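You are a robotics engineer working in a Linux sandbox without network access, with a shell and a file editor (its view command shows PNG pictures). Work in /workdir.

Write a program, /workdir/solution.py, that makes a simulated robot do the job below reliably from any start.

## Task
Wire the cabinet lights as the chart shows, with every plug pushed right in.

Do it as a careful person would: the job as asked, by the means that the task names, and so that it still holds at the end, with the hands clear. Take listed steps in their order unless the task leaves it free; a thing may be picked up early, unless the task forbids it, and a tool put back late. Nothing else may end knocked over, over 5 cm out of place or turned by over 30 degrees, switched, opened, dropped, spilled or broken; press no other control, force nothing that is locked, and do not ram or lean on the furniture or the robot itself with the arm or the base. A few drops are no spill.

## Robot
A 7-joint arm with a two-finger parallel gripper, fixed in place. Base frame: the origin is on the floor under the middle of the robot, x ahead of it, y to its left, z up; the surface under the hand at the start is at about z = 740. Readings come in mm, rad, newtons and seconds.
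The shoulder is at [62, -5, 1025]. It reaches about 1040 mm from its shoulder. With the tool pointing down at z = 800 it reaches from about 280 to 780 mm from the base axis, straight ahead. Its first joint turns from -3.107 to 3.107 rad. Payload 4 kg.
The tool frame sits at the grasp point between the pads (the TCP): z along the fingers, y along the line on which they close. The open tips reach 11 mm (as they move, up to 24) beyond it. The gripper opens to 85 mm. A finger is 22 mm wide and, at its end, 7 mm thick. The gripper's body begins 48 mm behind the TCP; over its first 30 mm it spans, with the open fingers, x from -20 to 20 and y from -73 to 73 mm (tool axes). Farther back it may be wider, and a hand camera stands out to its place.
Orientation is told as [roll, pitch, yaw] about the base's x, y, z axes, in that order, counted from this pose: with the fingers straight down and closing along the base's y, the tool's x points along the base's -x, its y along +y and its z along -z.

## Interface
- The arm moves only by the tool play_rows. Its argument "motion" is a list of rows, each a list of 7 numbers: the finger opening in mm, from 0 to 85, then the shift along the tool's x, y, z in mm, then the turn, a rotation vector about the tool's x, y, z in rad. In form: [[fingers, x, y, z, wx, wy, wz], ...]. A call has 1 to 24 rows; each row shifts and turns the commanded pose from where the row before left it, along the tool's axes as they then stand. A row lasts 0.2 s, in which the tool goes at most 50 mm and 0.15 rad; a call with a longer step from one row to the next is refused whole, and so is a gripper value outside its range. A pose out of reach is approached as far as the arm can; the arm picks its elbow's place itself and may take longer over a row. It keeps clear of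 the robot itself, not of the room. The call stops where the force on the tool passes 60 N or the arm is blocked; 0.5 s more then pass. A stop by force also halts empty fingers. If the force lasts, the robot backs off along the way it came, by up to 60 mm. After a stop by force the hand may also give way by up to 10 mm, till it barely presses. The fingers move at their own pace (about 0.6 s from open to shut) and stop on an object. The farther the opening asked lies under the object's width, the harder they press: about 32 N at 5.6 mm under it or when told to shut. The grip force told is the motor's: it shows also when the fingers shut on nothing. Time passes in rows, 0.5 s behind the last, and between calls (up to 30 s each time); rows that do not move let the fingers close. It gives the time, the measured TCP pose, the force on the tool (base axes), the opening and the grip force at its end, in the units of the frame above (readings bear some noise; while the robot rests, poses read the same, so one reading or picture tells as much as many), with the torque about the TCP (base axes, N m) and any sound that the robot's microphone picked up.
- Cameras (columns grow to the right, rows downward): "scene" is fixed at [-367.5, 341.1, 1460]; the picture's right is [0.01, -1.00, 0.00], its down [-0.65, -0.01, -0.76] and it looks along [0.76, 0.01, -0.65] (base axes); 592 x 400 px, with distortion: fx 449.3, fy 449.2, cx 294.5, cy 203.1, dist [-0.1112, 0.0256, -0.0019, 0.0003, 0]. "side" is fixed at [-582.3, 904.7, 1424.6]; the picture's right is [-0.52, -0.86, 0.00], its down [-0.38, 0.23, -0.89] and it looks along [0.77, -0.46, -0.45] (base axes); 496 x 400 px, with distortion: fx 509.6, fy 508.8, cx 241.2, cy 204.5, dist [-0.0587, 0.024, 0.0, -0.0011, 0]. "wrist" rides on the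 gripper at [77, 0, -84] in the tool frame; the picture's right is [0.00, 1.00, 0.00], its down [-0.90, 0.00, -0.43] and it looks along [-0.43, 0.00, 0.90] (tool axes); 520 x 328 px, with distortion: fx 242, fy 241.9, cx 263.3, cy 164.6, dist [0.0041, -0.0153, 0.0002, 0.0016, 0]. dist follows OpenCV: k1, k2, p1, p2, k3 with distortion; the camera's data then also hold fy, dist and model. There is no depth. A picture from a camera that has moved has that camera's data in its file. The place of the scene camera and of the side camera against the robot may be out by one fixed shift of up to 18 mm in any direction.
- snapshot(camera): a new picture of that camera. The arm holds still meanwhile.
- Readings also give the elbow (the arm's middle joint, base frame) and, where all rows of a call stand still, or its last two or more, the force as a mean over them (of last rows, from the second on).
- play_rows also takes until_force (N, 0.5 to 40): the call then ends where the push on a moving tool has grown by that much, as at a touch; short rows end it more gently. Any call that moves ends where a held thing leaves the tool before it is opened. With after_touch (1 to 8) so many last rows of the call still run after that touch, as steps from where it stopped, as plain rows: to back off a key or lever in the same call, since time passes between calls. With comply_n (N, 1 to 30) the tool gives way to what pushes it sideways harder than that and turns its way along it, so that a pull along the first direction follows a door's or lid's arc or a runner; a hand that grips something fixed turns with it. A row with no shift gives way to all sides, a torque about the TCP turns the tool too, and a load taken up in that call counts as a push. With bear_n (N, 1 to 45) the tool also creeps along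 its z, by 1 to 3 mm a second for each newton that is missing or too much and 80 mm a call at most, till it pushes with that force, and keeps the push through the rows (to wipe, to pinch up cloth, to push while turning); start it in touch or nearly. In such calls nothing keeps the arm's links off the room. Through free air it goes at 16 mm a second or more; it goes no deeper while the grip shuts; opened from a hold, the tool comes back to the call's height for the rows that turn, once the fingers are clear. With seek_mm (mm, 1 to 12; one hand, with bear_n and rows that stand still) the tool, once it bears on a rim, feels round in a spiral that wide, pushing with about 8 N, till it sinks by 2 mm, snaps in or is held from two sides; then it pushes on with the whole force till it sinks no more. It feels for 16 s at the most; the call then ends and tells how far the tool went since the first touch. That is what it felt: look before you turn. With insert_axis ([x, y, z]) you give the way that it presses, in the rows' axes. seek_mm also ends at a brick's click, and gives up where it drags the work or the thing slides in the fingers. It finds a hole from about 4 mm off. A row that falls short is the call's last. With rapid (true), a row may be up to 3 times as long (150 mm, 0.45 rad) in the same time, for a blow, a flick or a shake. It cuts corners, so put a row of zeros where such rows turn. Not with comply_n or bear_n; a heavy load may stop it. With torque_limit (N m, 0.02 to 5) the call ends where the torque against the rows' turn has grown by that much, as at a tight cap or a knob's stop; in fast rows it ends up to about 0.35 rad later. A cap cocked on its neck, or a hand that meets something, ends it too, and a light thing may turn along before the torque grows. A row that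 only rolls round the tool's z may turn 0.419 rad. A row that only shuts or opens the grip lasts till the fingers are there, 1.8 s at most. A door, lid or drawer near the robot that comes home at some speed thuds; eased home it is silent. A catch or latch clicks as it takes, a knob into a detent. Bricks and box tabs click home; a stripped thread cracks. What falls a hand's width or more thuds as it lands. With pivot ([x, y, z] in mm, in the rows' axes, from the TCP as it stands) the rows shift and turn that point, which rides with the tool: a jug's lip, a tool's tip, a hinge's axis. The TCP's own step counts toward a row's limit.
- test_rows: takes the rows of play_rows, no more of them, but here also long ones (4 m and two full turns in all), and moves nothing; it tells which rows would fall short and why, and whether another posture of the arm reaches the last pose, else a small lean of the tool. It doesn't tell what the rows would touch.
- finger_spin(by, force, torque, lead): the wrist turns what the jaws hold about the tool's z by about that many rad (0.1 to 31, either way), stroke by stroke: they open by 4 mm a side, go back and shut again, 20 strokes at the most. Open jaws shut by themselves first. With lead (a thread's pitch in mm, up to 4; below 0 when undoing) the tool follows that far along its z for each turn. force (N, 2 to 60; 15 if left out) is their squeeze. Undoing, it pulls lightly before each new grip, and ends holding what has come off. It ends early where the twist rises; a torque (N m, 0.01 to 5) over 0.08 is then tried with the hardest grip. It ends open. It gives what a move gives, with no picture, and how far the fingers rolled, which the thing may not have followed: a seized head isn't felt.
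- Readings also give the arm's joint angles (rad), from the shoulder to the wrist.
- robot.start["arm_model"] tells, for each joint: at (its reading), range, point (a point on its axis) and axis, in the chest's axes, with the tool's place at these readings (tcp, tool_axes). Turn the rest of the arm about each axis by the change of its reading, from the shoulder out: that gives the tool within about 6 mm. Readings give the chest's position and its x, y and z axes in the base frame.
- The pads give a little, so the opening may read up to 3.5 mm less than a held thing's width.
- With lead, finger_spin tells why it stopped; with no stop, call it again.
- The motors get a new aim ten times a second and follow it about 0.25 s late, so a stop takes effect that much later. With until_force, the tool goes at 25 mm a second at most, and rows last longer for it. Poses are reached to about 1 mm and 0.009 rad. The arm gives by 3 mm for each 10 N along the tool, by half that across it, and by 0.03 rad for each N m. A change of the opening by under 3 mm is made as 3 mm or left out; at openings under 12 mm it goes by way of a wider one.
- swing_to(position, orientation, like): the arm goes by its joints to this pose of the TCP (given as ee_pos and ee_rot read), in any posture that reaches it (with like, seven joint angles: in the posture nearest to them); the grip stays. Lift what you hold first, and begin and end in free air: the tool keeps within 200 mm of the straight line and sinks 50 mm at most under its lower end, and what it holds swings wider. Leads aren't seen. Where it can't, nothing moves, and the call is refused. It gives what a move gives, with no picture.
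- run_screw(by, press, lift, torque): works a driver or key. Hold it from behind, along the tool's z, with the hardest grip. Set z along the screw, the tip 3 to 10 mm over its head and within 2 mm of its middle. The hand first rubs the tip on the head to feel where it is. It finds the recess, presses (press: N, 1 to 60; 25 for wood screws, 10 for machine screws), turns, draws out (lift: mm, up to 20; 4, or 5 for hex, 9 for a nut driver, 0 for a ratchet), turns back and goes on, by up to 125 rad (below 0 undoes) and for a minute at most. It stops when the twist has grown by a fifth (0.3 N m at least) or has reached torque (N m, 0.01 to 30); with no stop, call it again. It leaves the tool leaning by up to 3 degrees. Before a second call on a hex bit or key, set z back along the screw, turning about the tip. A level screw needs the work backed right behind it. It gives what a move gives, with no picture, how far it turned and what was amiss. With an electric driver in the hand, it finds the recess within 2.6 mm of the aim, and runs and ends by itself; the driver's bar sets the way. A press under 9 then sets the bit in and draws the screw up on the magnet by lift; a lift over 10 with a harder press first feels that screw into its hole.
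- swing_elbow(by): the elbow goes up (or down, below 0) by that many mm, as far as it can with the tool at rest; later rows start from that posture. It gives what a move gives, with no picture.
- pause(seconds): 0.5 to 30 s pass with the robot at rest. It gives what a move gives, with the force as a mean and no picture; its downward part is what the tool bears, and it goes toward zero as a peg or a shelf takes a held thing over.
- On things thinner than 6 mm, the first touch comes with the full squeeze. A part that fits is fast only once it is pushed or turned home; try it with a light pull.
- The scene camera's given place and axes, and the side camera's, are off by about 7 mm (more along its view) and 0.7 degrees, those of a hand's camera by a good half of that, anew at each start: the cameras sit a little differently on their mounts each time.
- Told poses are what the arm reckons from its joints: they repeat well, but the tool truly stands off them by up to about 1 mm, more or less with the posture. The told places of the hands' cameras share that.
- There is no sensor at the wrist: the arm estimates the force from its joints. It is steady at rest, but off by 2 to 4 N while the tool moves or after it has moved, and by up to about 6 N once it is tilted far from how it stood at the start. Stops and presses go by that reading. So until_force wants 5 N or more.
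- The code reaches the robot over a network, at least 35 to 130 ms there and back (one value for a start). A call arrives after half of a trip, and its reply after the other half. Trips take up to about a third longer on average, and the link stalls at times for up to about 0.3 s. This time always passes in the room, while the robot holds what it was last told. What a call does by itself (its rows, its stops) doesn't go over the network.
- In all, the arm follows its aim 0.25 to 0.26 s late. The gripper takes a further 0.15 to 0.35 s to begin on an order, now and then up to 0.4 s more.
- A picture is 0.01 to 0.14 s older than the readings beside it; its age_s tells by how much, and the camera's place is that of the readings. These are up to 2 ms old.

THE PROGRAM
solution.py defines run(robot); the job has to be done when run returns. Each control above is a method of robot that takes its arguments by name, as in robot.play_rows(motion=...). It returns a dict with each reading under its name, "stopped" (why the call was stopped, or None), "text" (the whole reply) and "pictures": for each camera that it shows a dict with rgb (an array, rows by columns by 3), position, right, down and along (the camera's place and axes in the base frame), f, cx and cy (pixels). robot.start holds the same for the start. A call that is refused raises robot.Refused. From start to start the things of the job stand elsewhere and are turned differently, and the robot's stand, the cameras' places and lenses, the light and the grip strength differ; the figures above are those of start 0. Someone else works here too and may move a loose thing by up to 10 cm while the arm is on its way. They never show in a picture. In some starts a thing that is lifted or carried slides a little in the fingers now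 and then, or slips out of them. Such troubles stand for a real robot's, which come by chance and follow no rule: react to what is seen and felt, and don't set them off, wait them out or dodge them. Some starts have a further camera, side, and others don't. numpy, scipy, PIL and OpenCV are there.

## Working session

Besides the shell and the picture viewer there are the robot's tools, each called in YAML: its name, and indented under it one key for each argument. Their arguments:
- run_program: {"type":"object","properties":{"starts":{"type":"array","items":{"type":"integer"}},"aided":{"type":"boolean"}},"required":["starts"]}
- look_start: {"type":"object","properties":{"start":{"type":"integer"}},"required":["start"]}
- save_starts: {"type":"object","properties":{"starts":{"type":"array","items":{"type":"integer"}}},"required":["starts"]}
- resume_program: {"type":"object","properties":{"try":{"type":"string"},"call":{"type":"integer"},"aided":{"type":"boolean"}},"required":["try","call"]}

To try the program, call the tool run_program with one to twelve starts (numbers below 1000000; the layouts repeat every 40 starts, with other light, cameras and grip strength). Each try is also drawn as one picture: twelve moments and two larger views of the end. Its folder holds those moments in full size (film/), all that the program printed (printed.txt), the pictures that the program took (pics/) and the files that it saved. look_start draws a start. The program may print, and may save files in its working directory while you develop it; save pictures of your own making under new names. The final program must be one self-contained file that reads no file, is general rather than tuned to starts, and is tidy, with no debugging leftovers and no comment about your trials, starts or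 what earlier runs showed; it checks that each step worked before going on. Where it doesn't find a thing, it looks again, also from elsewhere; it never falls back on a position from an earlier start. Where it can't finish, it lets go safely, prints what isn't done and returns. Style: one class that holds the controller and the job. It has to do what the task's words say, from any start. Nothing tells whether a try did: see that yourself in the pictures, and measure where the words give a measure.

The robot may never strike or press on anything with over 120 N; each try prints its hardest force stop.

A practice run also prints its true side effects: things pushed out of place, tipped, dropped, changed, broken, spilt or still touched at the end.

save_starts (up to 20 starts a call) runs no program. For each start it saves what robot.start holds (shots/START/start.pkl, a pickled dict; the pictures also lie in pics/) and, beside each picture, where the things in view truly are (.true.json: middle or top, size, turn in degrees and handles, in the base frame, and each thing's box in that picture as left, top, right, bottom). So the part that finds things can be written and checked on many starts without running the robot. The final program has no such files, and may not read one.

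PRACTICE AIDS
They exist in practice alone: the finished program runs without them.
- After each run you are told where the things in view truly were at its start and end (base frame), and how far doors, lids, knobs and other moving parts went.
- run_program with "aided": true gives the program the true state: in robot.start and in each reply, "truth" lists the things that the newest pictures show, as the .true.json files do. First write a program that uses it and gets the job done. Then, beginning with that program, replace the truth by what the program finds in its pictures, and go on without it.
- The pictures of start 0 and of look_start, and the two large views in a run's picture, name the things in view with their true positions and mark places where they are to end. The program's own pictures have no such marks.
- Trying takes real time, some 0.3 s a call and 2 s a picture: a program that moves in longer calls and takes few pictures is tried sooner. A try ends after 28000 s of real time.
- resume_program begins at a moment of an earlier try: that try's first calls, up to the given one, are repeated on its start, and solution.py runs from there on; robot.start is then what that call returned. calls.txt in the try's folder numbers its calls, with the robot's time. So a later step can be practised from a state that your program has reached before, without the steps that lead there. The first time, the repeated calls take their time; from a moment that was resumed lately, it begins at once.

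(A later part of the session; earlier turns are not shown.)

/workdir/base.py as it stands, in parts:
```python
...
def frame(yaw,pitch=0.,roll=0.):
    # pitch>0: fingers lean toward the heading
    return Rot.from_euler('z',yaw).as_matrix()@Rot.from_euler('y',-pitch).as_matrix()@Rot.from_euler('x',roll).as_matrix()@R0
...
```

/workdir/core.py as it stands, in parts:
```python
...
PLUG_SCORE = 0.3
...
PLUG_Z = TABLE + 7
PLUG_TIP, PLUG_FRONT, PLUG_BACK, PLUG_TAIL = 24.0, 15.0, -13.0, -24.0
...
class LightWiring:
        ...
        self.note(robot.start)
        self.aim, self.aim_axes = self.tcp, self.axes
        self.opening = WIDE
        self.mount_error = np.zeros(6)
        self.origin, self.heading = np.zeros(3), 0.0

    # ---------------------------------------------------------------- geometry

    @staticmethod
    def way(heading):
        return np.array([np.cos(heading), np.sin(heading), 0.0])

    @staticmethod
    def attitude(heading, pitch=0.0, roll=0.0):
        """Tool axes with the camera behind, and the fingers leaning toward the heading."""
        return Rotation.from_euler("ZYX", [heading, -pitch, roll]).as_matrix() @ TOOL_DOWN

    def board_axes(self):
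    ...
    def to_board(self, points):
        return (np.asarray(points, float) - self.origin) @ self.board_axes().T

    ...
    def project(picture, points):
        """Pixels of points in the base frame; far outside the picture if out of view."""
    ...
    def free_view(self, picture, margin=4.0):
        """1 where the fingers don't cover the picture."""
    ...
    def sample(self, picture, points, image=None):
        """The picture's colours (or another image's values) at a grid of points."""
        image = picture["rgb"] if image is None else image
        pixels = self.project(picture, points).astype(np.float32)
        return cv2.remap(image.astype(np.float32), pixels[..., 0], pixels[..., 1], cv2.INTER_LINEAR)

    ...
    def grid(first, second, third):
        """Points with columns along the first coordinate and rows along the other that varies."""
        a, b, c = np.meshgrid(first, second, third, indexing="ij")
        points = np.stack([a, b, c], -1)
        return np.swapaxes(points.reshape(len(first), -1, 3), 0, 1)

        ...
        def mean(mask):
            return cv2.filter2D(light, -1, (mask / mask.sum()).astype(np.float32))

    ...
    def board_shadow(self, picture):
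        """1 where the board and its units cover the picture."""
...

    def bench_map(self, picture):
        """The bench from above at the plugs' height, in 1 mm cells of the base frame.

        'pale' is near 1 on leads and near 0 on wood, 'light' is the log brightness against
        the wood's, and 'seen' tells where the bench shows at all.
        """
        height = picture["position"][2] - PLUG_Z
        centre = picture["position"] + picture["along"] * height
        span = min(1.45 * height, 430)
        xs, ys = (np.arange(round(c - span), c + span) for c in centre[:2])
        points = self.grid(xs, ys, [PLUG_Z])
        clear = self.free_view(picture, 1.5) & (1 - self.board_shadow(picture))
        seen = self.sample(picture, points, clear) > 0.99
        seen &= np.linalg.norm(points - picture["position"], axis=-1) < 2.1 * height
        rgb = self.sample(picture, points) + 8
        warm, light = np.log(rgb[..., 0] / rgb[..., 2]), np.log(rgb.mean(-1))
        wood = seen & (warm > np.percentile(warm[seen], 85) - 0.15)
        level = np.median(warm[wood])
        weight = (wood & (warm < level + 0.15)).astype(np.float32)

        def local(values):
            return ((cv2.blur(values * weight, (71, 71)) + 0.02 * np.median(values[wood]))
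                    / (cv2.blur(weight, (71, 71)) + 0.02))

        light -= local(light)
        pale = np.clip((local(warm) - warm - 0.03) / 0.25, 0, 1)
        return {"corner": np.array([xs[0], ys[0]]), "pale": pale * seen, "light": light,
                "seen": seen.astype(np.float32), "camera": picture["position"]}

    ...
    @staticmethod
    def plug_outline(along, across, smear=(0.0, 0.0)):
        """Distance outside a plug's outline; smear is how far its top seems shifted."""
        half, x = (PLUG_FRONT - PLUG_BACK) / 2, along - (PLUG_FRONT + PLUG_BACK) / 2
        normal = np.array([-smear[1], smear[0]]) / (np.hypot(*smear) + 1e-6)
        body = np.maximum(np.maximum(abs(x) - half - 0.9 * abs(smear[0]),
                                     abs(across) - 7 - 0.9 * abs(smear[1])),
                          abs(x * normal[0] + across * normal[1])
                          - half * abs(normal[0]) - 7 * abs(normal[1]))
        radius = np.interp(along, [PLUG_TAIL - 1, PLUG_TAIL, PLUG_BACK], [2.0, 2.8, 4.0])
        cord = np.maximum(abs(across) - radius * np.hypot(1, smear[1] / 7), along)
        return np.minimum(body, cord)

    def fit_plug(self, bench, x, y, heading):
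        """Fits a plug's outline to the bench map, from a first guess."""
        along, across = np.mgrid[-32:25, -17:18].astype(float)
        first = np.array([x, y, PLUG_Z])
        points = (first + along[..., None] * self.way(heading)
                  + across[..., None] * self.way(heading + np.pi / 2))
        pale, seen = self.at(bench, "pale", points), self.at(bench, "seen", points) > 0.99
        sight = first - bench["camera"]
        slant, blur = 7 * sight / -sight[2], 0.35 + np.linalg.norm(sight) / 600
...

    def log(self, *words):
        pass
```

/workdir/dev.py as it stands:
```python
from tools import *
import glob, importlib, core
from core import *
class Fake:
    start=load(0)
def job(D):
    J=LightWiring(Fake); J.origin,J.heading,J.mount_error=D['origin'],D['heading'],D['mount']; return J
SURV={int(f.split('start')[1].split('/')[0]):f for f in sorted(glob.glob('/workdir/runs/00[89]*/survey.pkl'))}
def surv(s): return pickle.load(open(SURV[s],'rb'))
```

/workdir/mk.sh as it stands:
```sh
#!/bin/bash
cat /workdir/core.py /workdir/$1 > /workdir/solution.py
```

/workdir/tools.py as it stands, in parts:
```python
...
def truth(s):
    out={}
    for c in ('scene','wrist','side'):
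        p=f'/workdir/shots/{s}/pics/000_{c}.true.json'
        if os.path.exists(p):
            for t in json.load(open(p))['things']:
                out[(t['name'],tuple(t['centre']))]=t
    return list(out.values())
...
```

View /workdir/tmp/a.png

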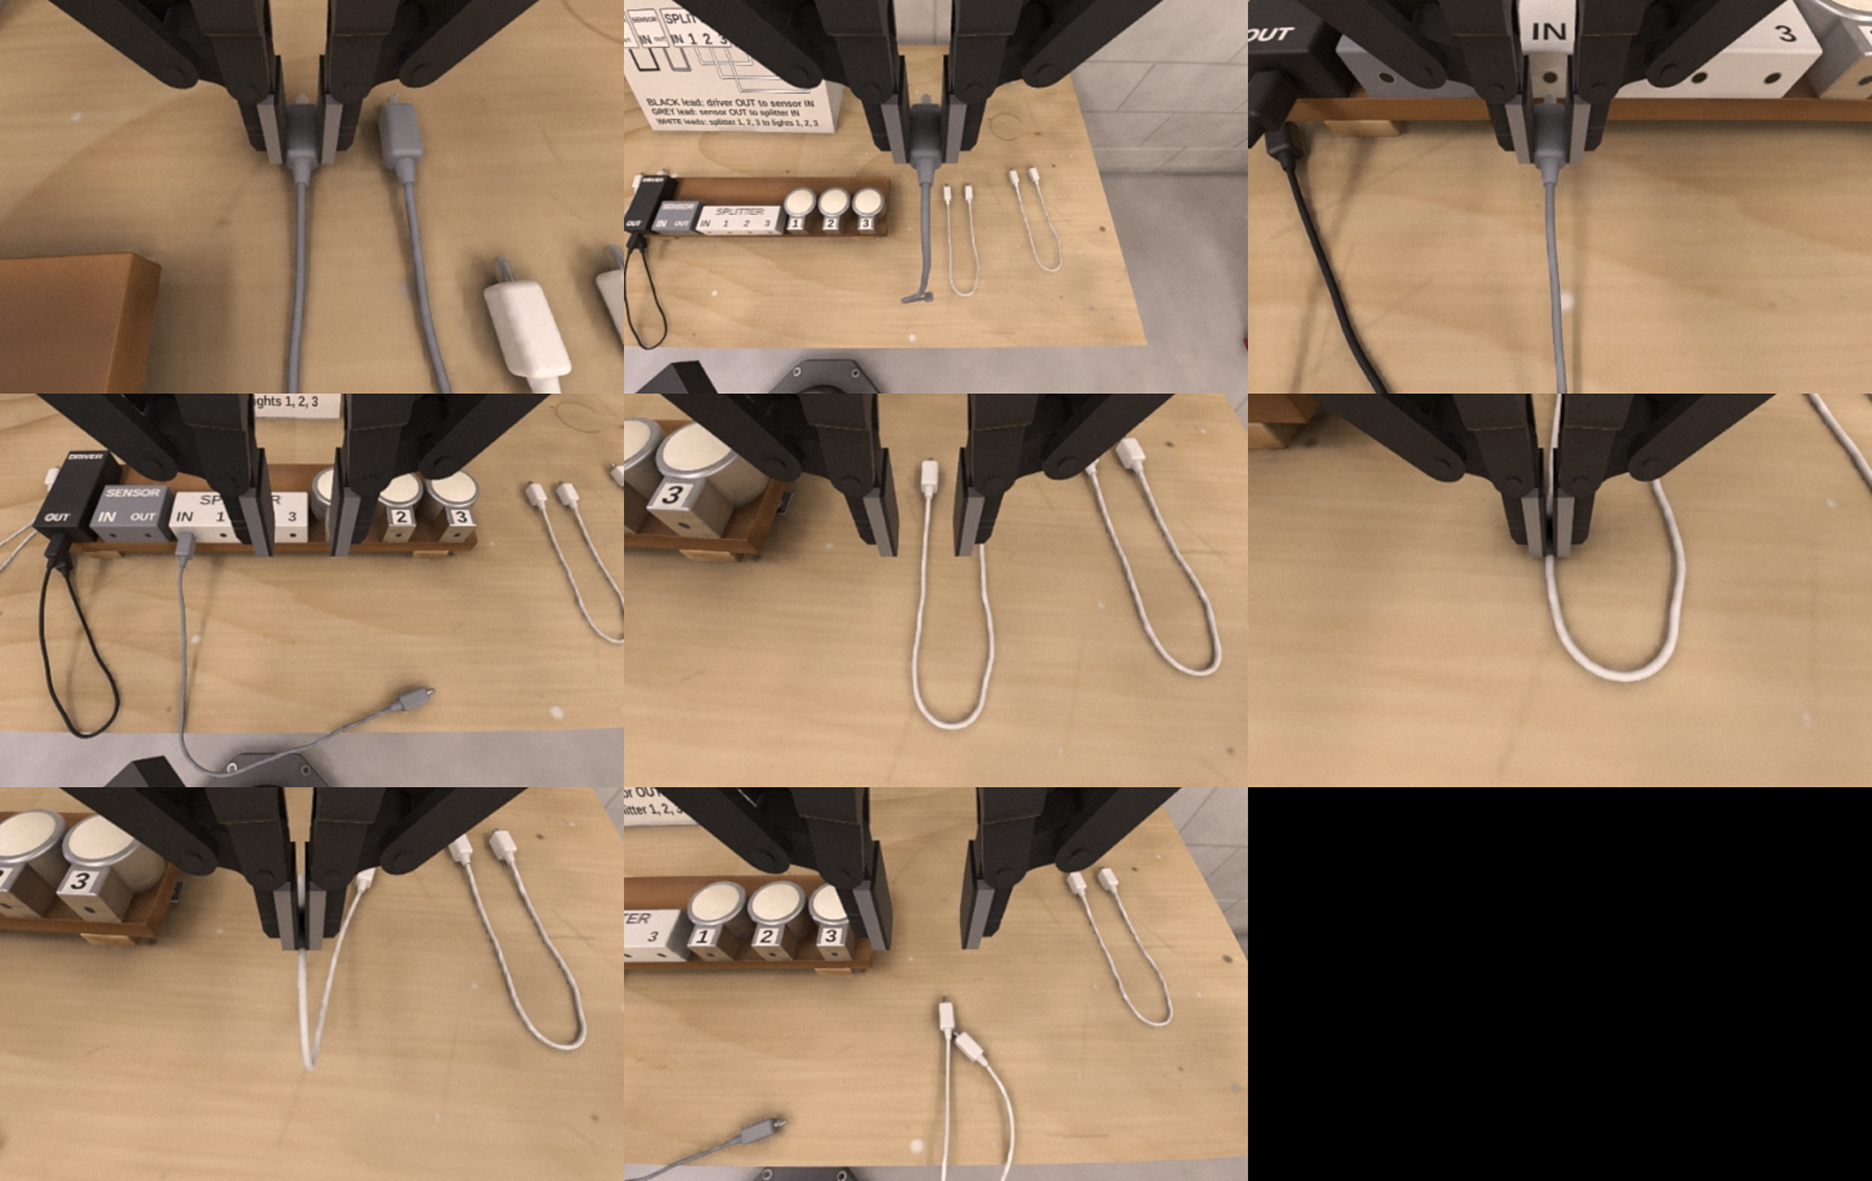

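```bash
cd /workdir
python3 - <<'EOF'
import re
s=open('/workdir/core.py').read()
a=s.index('    def bench_map(self, picture):'); b=s.index('    @staticmethod\n    def at(')
s=s[:a]+'''    def bench_map(self, picture, level=PLUG_Z):
        """The bench from above at the plugs' height, in 1 mm cells of the base frame.

        'dark' is near 1 on black leads, 'pale' on grey and white ones, and both are near 0 on
        wood. 'light' is the log brightness against the wood's, and 'seen' tells where the bench
        shows at all.
        """
        height = picture["position"][2] - level
        centre = picture["position"] + picture["along"] * height
        span = min(1.45 * height, 430)
        xs, ys = (np.arange(round(c - span), c + span) for c in centre[:2])
        points = self.grid(xs, ys, [level])
        clear = self.free_view(picture, 1.5) & (1 - self.board_shadow(picture))
        seen = self.sample(picture, points, clear) > 0.99
        seen &= np.linalg.norm(points - picture["position"], axis=-1) < 2.1 * height
        rgb = self.sample(picture, points) + 8
        warm, light = np.log(rgb[..., 0] / rgb[..., 2]), np.log(rgb.mean(-1))
        wood = seen & (warm > np.percentile(warm[seen], 85) - 0.15)
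        weight = (wood & (warm < np.median(warm[wood]) + 0.15)).astype(np.float32)

        def local(values):
            return ((cv2.blur(values * weight, (71, 71)) + 0.02 * np.median(values[wood]))
                    / (cv2.blur(weight, (71, 71)) + 0.02))

        light, cold = light - local(light), local(warm) - warm
        dark = (np.clip((-light - 0.22) / 0.22, 0, 1)
                * np.clip((cold - 0.35 * light - 0.12) / 0.12, 0, 1))
        pale = np.clip((cold - 0.03) / 0.25, 0, 1) * np.clip((light + 0.5) / 0.2, 0, 1)
        return {"corner": np.array([xs[0], ys[0]]), "camera": picture["position"], "level": level,
                "dark": dark * seen, "pale": pale * seen, "light": light,
                "seen": seen.astype(np.float32)}

'''+s[b:]
a=s.index('    def fit_plug('); b=s.index('    def log(')
s=s[:a]+'''    def fit_plug(self, bench, layer, x, y, heading):
        """Fits a plug's outline to a layer of the bench map, from a first guess."""
        along, across = np.mgrid[-32:29, -17:18].astype(float)
        first = np.array([x, y, bench["level"]])
        points = (first + along[..., None] * self.way(heading)
                  + across[..., None] * self.way(heading + np.pi / 2))
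        cover, seen = self.at(bench, layer, points), self.at(bench, "seen", points) > 0.99
        sight = first - bench["camera"]
        slant, blur = 7 * sight / -sight[2], 0.35 + np.linalg.norm(sight) / 600

        def model(pose):
            ways = np.array([self.way(pose[2]), self.way(pose[2] + np.pi / 2)])
            local = (points - (pose[0], pose[1], first[2])) @ ways.T
            outside = self.plug_outline(local[..., 0], local[..., 1], ways @ slant, layer == "pale")
            return local, outside, 1 / (1 + np.exp(outside / blur)) - cover

        fit = least_squares(lambda pose: model(pose)[2][seen], (x, y, heading), x_scale=(1, 1, 0.05),
                            loss="soft_l1", f_scale=0.3, max_nfev=12, ftol=1e-3)
        local, outside, misfit = model(fit.x)
        along, across = local[..., 0], local[..., 1]
        core = (outside < -2.5) & (along > PLUG_BACK) & (along < PLUG_FRONT)
        rim = (outside > 1.5) & (outside < 4.5) & seen & (along > PLUG_TAIL)
        parts = [rim & (along > PLUG_BACK) & (across > 0), rim & (along > PLUG_BACK) & (across < 0),
                 rim & (along < PLUG_BACK), rim & (along > PLUG_FRONT)]
        tail = (outside < -0.7) & (along < PLUG_BACK - 4) & (along > PLUG_TAIL) & seen
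        if not core.any() or seen[core].mean() < 0.85 or min(map(np.sum, parts + [tail])) < 10:
            return None
        at, heading = np.array([fit.x[0], fit.x[1], first[2]]), fit.x[2]
        rays = np.array([self.way(heading + turn) for turn in np.arange(-1, 1.01, 0.1)])
        behind = at + PLUG_TAIL * self.way(heading) - np.arange(4, 20)[:, None, None] * rays
        cord = (self.at(bench, layer, behind) + 0.5 * (1 - self.at(bench, "seen", behind))).mean(0)
        score = (cover[core & seen].mean() ** 2 * np.mean([1 - cover[part].mean() for part in parts])
                 * (0.5 + 0.5 * cover[tail].mean()) * min(1, 0.5 + cord.max()))
        top = self.at(bench, "light", points[core & seen] + slant * (1, 1, 0))
        return {"at": at, "heading": heading, "score": score, "light": np.percentile(top, 60),
                "misfit": np.mean(misfit[seen & (outside < 4.5)] ** 2), "layer": layer}

    def find_plugs(self, bench):
        """The plugs that lie on the bench in this map."""
        y, x = np.mgrid[-17:18, -17:18] * 2.0
        headings, kernels = np.radians(np.arange(0, 360, 10)), []
        for heading in headings:
            along = x * np.cos(heading) + y * np.sin(heading)
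            outside = self.plug_outline(along, y * np.cos(heading) - x * np.sin(heading))
            inside, rim = (outside < 0) & (along > -28), (outside > 3) & (outside < 8) & (along > -28)
            kernels.append((inside / inside.sum() - rim / rim.sum()).astype(np.float32))
        found = []
        for layer in ("dark", "pale"):
            cover = cv2.resize(bench[layer], None, fx=0.5, fy=0.5, interpolation=cv2.INTER_AREA)
            responses = [cv2.filter2D(cover, -1, kernel) for kernel in kernels]
            best, which = np.max(responses, 0), np.argmax(responses, 0)
            rows, columns = np.nonzero((best > 0.42) & (best == cv2.dilate(best, np.ones((7, 7)))))
            for i in np.argsort(-best[rows, columns])[:16]:
                x, y = bench["corner"] + (2 * columns[i] + 0.5, 2 * rows[i] + 0.5)
                heading = headings[which[rows[i], columns[i]]]
                found += [self.fit_plug(bench, layer, x, y, heading + turn) for turn in (0, np.pi)]
        plugs = []
        for plug in sorted(filter(None, found), key=lambda plug: 3 * plug["misfit"] - plug["score"]):
            if plug["score"] > PLUG_SCORE and all(
                    np.linalg.norm(plug["at"] - other["at"]) > 12 for other in plugs):
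                plugs.append(plug)
        return plugs

'''+s[b:]
s=s.replace('def plug_outline(along, across, smear=(0.0, 0.0)):','def plug_outline(along, across, smear=(0.0, 0.0), with_barrel=False):')
s=s.replace('''        return np.minimum(body, cord)
''','''        barrel = np.maximum(abs(across) - 2.4 * np.hypot(1, smear[1] / 7),
                            abs(along - PLUG_FRONT) - (PLUG_TIP - PLUG_FRONT))
        return np.min([body, cord, barrel if with_barrel else body], 0)
''')
open('/workdir/core.py','w').write(s)
EOF
cat > e_plugs.py <<'EOF'
from dev import *
import time
E=[];FP=[];Ls={};miss=[];t0=time.time();n=0
for s in SURV:
    D=surv(s);J=job(D);T=[t for t in truth(s) if 'plug' in t['name']]
    for k,p in enumerate(D['pics']):
        b=J.bench_map(p);P=J.find_plugs(b);n+=1
        hit=set()
        for q in P:
            d=[np.linalg.norm(q['at']-t['centre']) for t in T];j=np.argmin(d);t=T[j]
            if d[j]<8:
                hit.add(j);h=np.radians(t['yaw']+90);e=q['at']-t['centre']
                E.append((s,k,p['position'][2]-740,e@J.way(h),e@J.way(h+np.pi/2),(np.degrees(q['heading']-h)+180)%360-180,q['score'],q['misfit'],ord(t['name'][0])));Ls.setdefault(s,{}).setdefault(t['name'][0],[]).append(q['light'])
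            elif q['score']>.45: FP.append((s,k,*J.to_board(q['at'])[:2],q['score'],q['misfit'],d[j],q['light']))
        for j,t in enumerate(T):
            u=J.way(np.radians(t['yaw']+90))
            if j not in hit and J.at(b,'seen',np.array(t['centre'])+np.array([[-25],[0],[20]])*u).min()>.99: miss.append((s,k,j))
E=np.array(E);print(len(E),(time.time()-t0)/n)
np.set_printoptions(suppress=True,precision=2,linewidth=150)
for m in (E[:,2]<250,E[:,2]>250): print(np.percentile(E[m,3:8],[0,2,16,50,84,98,100],axis=0).T)
print(E[(abs(E[:,5])>6)|(E[:,6]<.7)]);print('FP');print(np.array(FP));print('miss',miss)
if 1:
  for s in Ls: print(s,[(c,round(float(min(v)),2),round(float(max(v)),2)) for c,v in sorted(Ls[s].items())])
EOF
python3 e_plugs.py
```

```text
352 0.8221139989115975
[[  -3.95   -3.61   -1.08    0.02    1.09    2.05    3.69]
 [  -1.85   -1.58   -0.67    0.38    1.72    3.15    4.36]
 [-173.06   -3.13   -1.6    -0.16    1.24    2.71  179.84]
 [   0.31    0.73    0.89    0.97    0.99    1.      1.  ]
 [   0.01    0.01    0.01    0.02    0.03    0.06    0.1 ]]
[[  -4.99   -4.12   -1.16   -0.03    1.01    4.72    5.25]
 [  -4.53   -3.33   -1.02    0.19    1.24    3.05    4.05]
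 [-179.4    -5.06   -1.33    0.34    1.49    3.6     4.54]
 [   0.52    0.79    0.92    0.97    0.99    1.      1.  ]
 [   0.01    0.01    0.01    0.02    0.03    0.08    0.1 ]]
[[   5.      3.    272.31    0.68   -1.03   -6.67    0.52    0.1   103.  ]
 [   7.      6.    248.04    1.75    1.8    -9.56    0.74    0.07  103.  ]
 [  15.      2.    325.66    2.51    2.43 -179.4     0.8     0.02  103.  ]
 [  15.      4.    203.38    1.09    0.64  179.84    0.31    0.05  119.  ]
 [   3.      4.    199.26   -0.13    3.53    2.65    0.6     0.1   103.  ]
 [   6.      0.    274.85    3.91   -2.32   -3.17    0.55    0.08  103.  ]
 [   6.      1.    274.85    5.09   -3.69   -6.49    0.59    0.09  103.  ]
 [   6.      4.    195.8     3.69    3.43 -173.06    0.33    0.04  119.  ]]
FP
[[   0.      3.    140.43 -206.47    0.5     0.22  297.39    0.06]
 [  11.      3.    192.62 -190.6     0.51    0.17  376.41   -0.21]
 [  11.      3.    174.42 -189.95    0.53    0.19  388.91   -0.22]
 [  11.      3.    165.54 -202.66    0.47    0.2   393.83   -0.57]
 [   7.      3.    220.59 -191.19    0.54    0.17  380.85   -0.17]
 [   7.      3.    198.19 -189.89    0.56    0.18  364.07   -0.24]
 [   1.      0.   -470.89  111.91    0.49    0.12  227.98   -0.33]
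 [  10.      2.   1044.34  125.33    0.48    0.08  362.41   -0.4 ]
 [  10.      4.    893.74  -20.44    0.6     0.07  233.39   -0.39]
 [  13.      0.    -11.91  497.33    0.9     0.03  375.46   -0.92]
 [  13.      2.    657.57  502.42    0.77    0.05  333.09   -0.48]
 [  15.      3.    396.08  233.91    0.49    0.09   83.05    0.38]
 [  18.      0.    169.19  161.98    0.53    0.08  274.28    0.51]
 [  25.      1.     76.19  171.93    0.45    0.14  152.9     0.41]
 [  35.      0.    -22.66  479.6     0.45    0.2   371.16    0.36]
 [  35.      0.    -65.97  486.34    0.45    0.2   370.78    0.38]
 [   6.      0.    460.17  183.75    0.85    0.03    9.74    0.08]
 [   6.      1.    450.59  232.61    0.81    0.03   57.37    0.45]
 [   6.      1.    459.99  182.93    0.78    0.05    8.95    0.08]
 [   8.      0.     56.14  466.57    0.74    0.13  464.9    -0.96]
 [   8.      0.     50.79  432.28    0.69    0.14  448.29   -0.94]
 [   8.      0.     58.13  405.99    0.45    0.2   426.86    0.24]]
miss [(0, 4, 9), (18, 1, 5), (3, 4, 6), (3, 4, 7), (6, 0, 2)]
0 [('b', -0.81, -0.58), ('g', -0.05, 0.03), ('w', 0.44, 0.5)]
11 [('b', -0.91, -0.86), ('g', -0.07, 0.2), ('w', 0.36, 0.5)]
5 [('b', -0.98, -0.92), ('g', -0.1, 0.01), ('w', 0.35, 0.54)]
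7 [('b', -0.85, -0.66), ('g', -0.04, 0.1), ('w', 0.34, 0.54)]
1 [('b', -0.93, -0.81), ('g', -0.07, -0.04), ('w', 0.43, 0.59)]
10 [('b', -0.97, -0.83), ('g', -0.02, 0.08), ('w', 0.37, 0.5)]
13 [('b', -0.86, -0.8), ('g', -0.01, 0.07), ('w', 0.4, 0.49)]
15 [('b', -0.93, -0.91), ('g', 0.04, 0.11), ('w', 0.41, 0.57)]
17 [('b', -0.85, -0.68), ('g', -0.01, 0.04), ('w', 0.42, 0.55)]
18 [('b', -0.89, -0.74), ('g', 0.03, 0.07), ('w', 0.39, 0.48)]
2 [('b', -0.95, -0.91), ('g', -0.0, 0.06), ('w', 0.41, 0.54)]
25 [('b', -1.0, -0.92), ('g', -0.02, 0.02), ('w', 0.45, 0.52)]
3 [('b', -0.86, -0.67), ('g', -0.0, 0.14), ('w', 0.39, 0.51)]
35 [('b', -0.87, -0.86), ('g', -0.02, 0.11), ('w', 0.46, 0.55)]
6 [('b', -0.9, -0.9), ('g', 0.02, 0.07), ('w', 0.39, 0.53)]
8 [('b', -0.66, -0.63), ('g', 0.03, 0.04), ('w', 0.4, 0.56)]
```

```bash
cd /workdir && python3 - <<'EOF'
s=open('/workdir/core.py').read()
s=s.replace('''        score = (cover[core & seen].mean() ** 2 * np.mean([1 - cover[part].mean() for part in parts])
                 * (0.5 + 0.5 * cover[tail].mean()) * min(1, 0.5 + cord.max()))''','''        wood = 1 - np.maximum(cover, 0.7 * (self.at(bench, "dark", points)
                                            + self.at(bench, "pale", points)))
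        score = (cover[core & seen].mean() ** 2 * np.mean([wood[part].mean() for part in parts])
                 * (0.5 + 0.5 * cover[tail].mean()) * min(1, 0.5 + cord.max()))''')
open('/workdir/core.py','w').write(s)
EOF
cat > tmp/v2.py <<'EOF'
import sys; sys.path.insert(0,'/workdir')
from dev import *
ims=[]
for s,k in [(15,2),(15,4),(6,4),(6,0),(3,4),(5,3)]:
    D=surv(s);J=job(D);p=D['pics'][k];im=p['rgb'].copy()
    for q in J.find_plugs(J.bench_map(p)):
        a,b=J.project(p,[q['at'],q['at']+30*J.way(q['heading'])]).astype(int);cv2.line(im,a,b,(255,0,0),1)
    ims.append(im[::-1,::-1])
grid(ims,3,'tmp/a.png',1.2)
EOF
python3 tmp/v2.py
```

```text
(no output)
```

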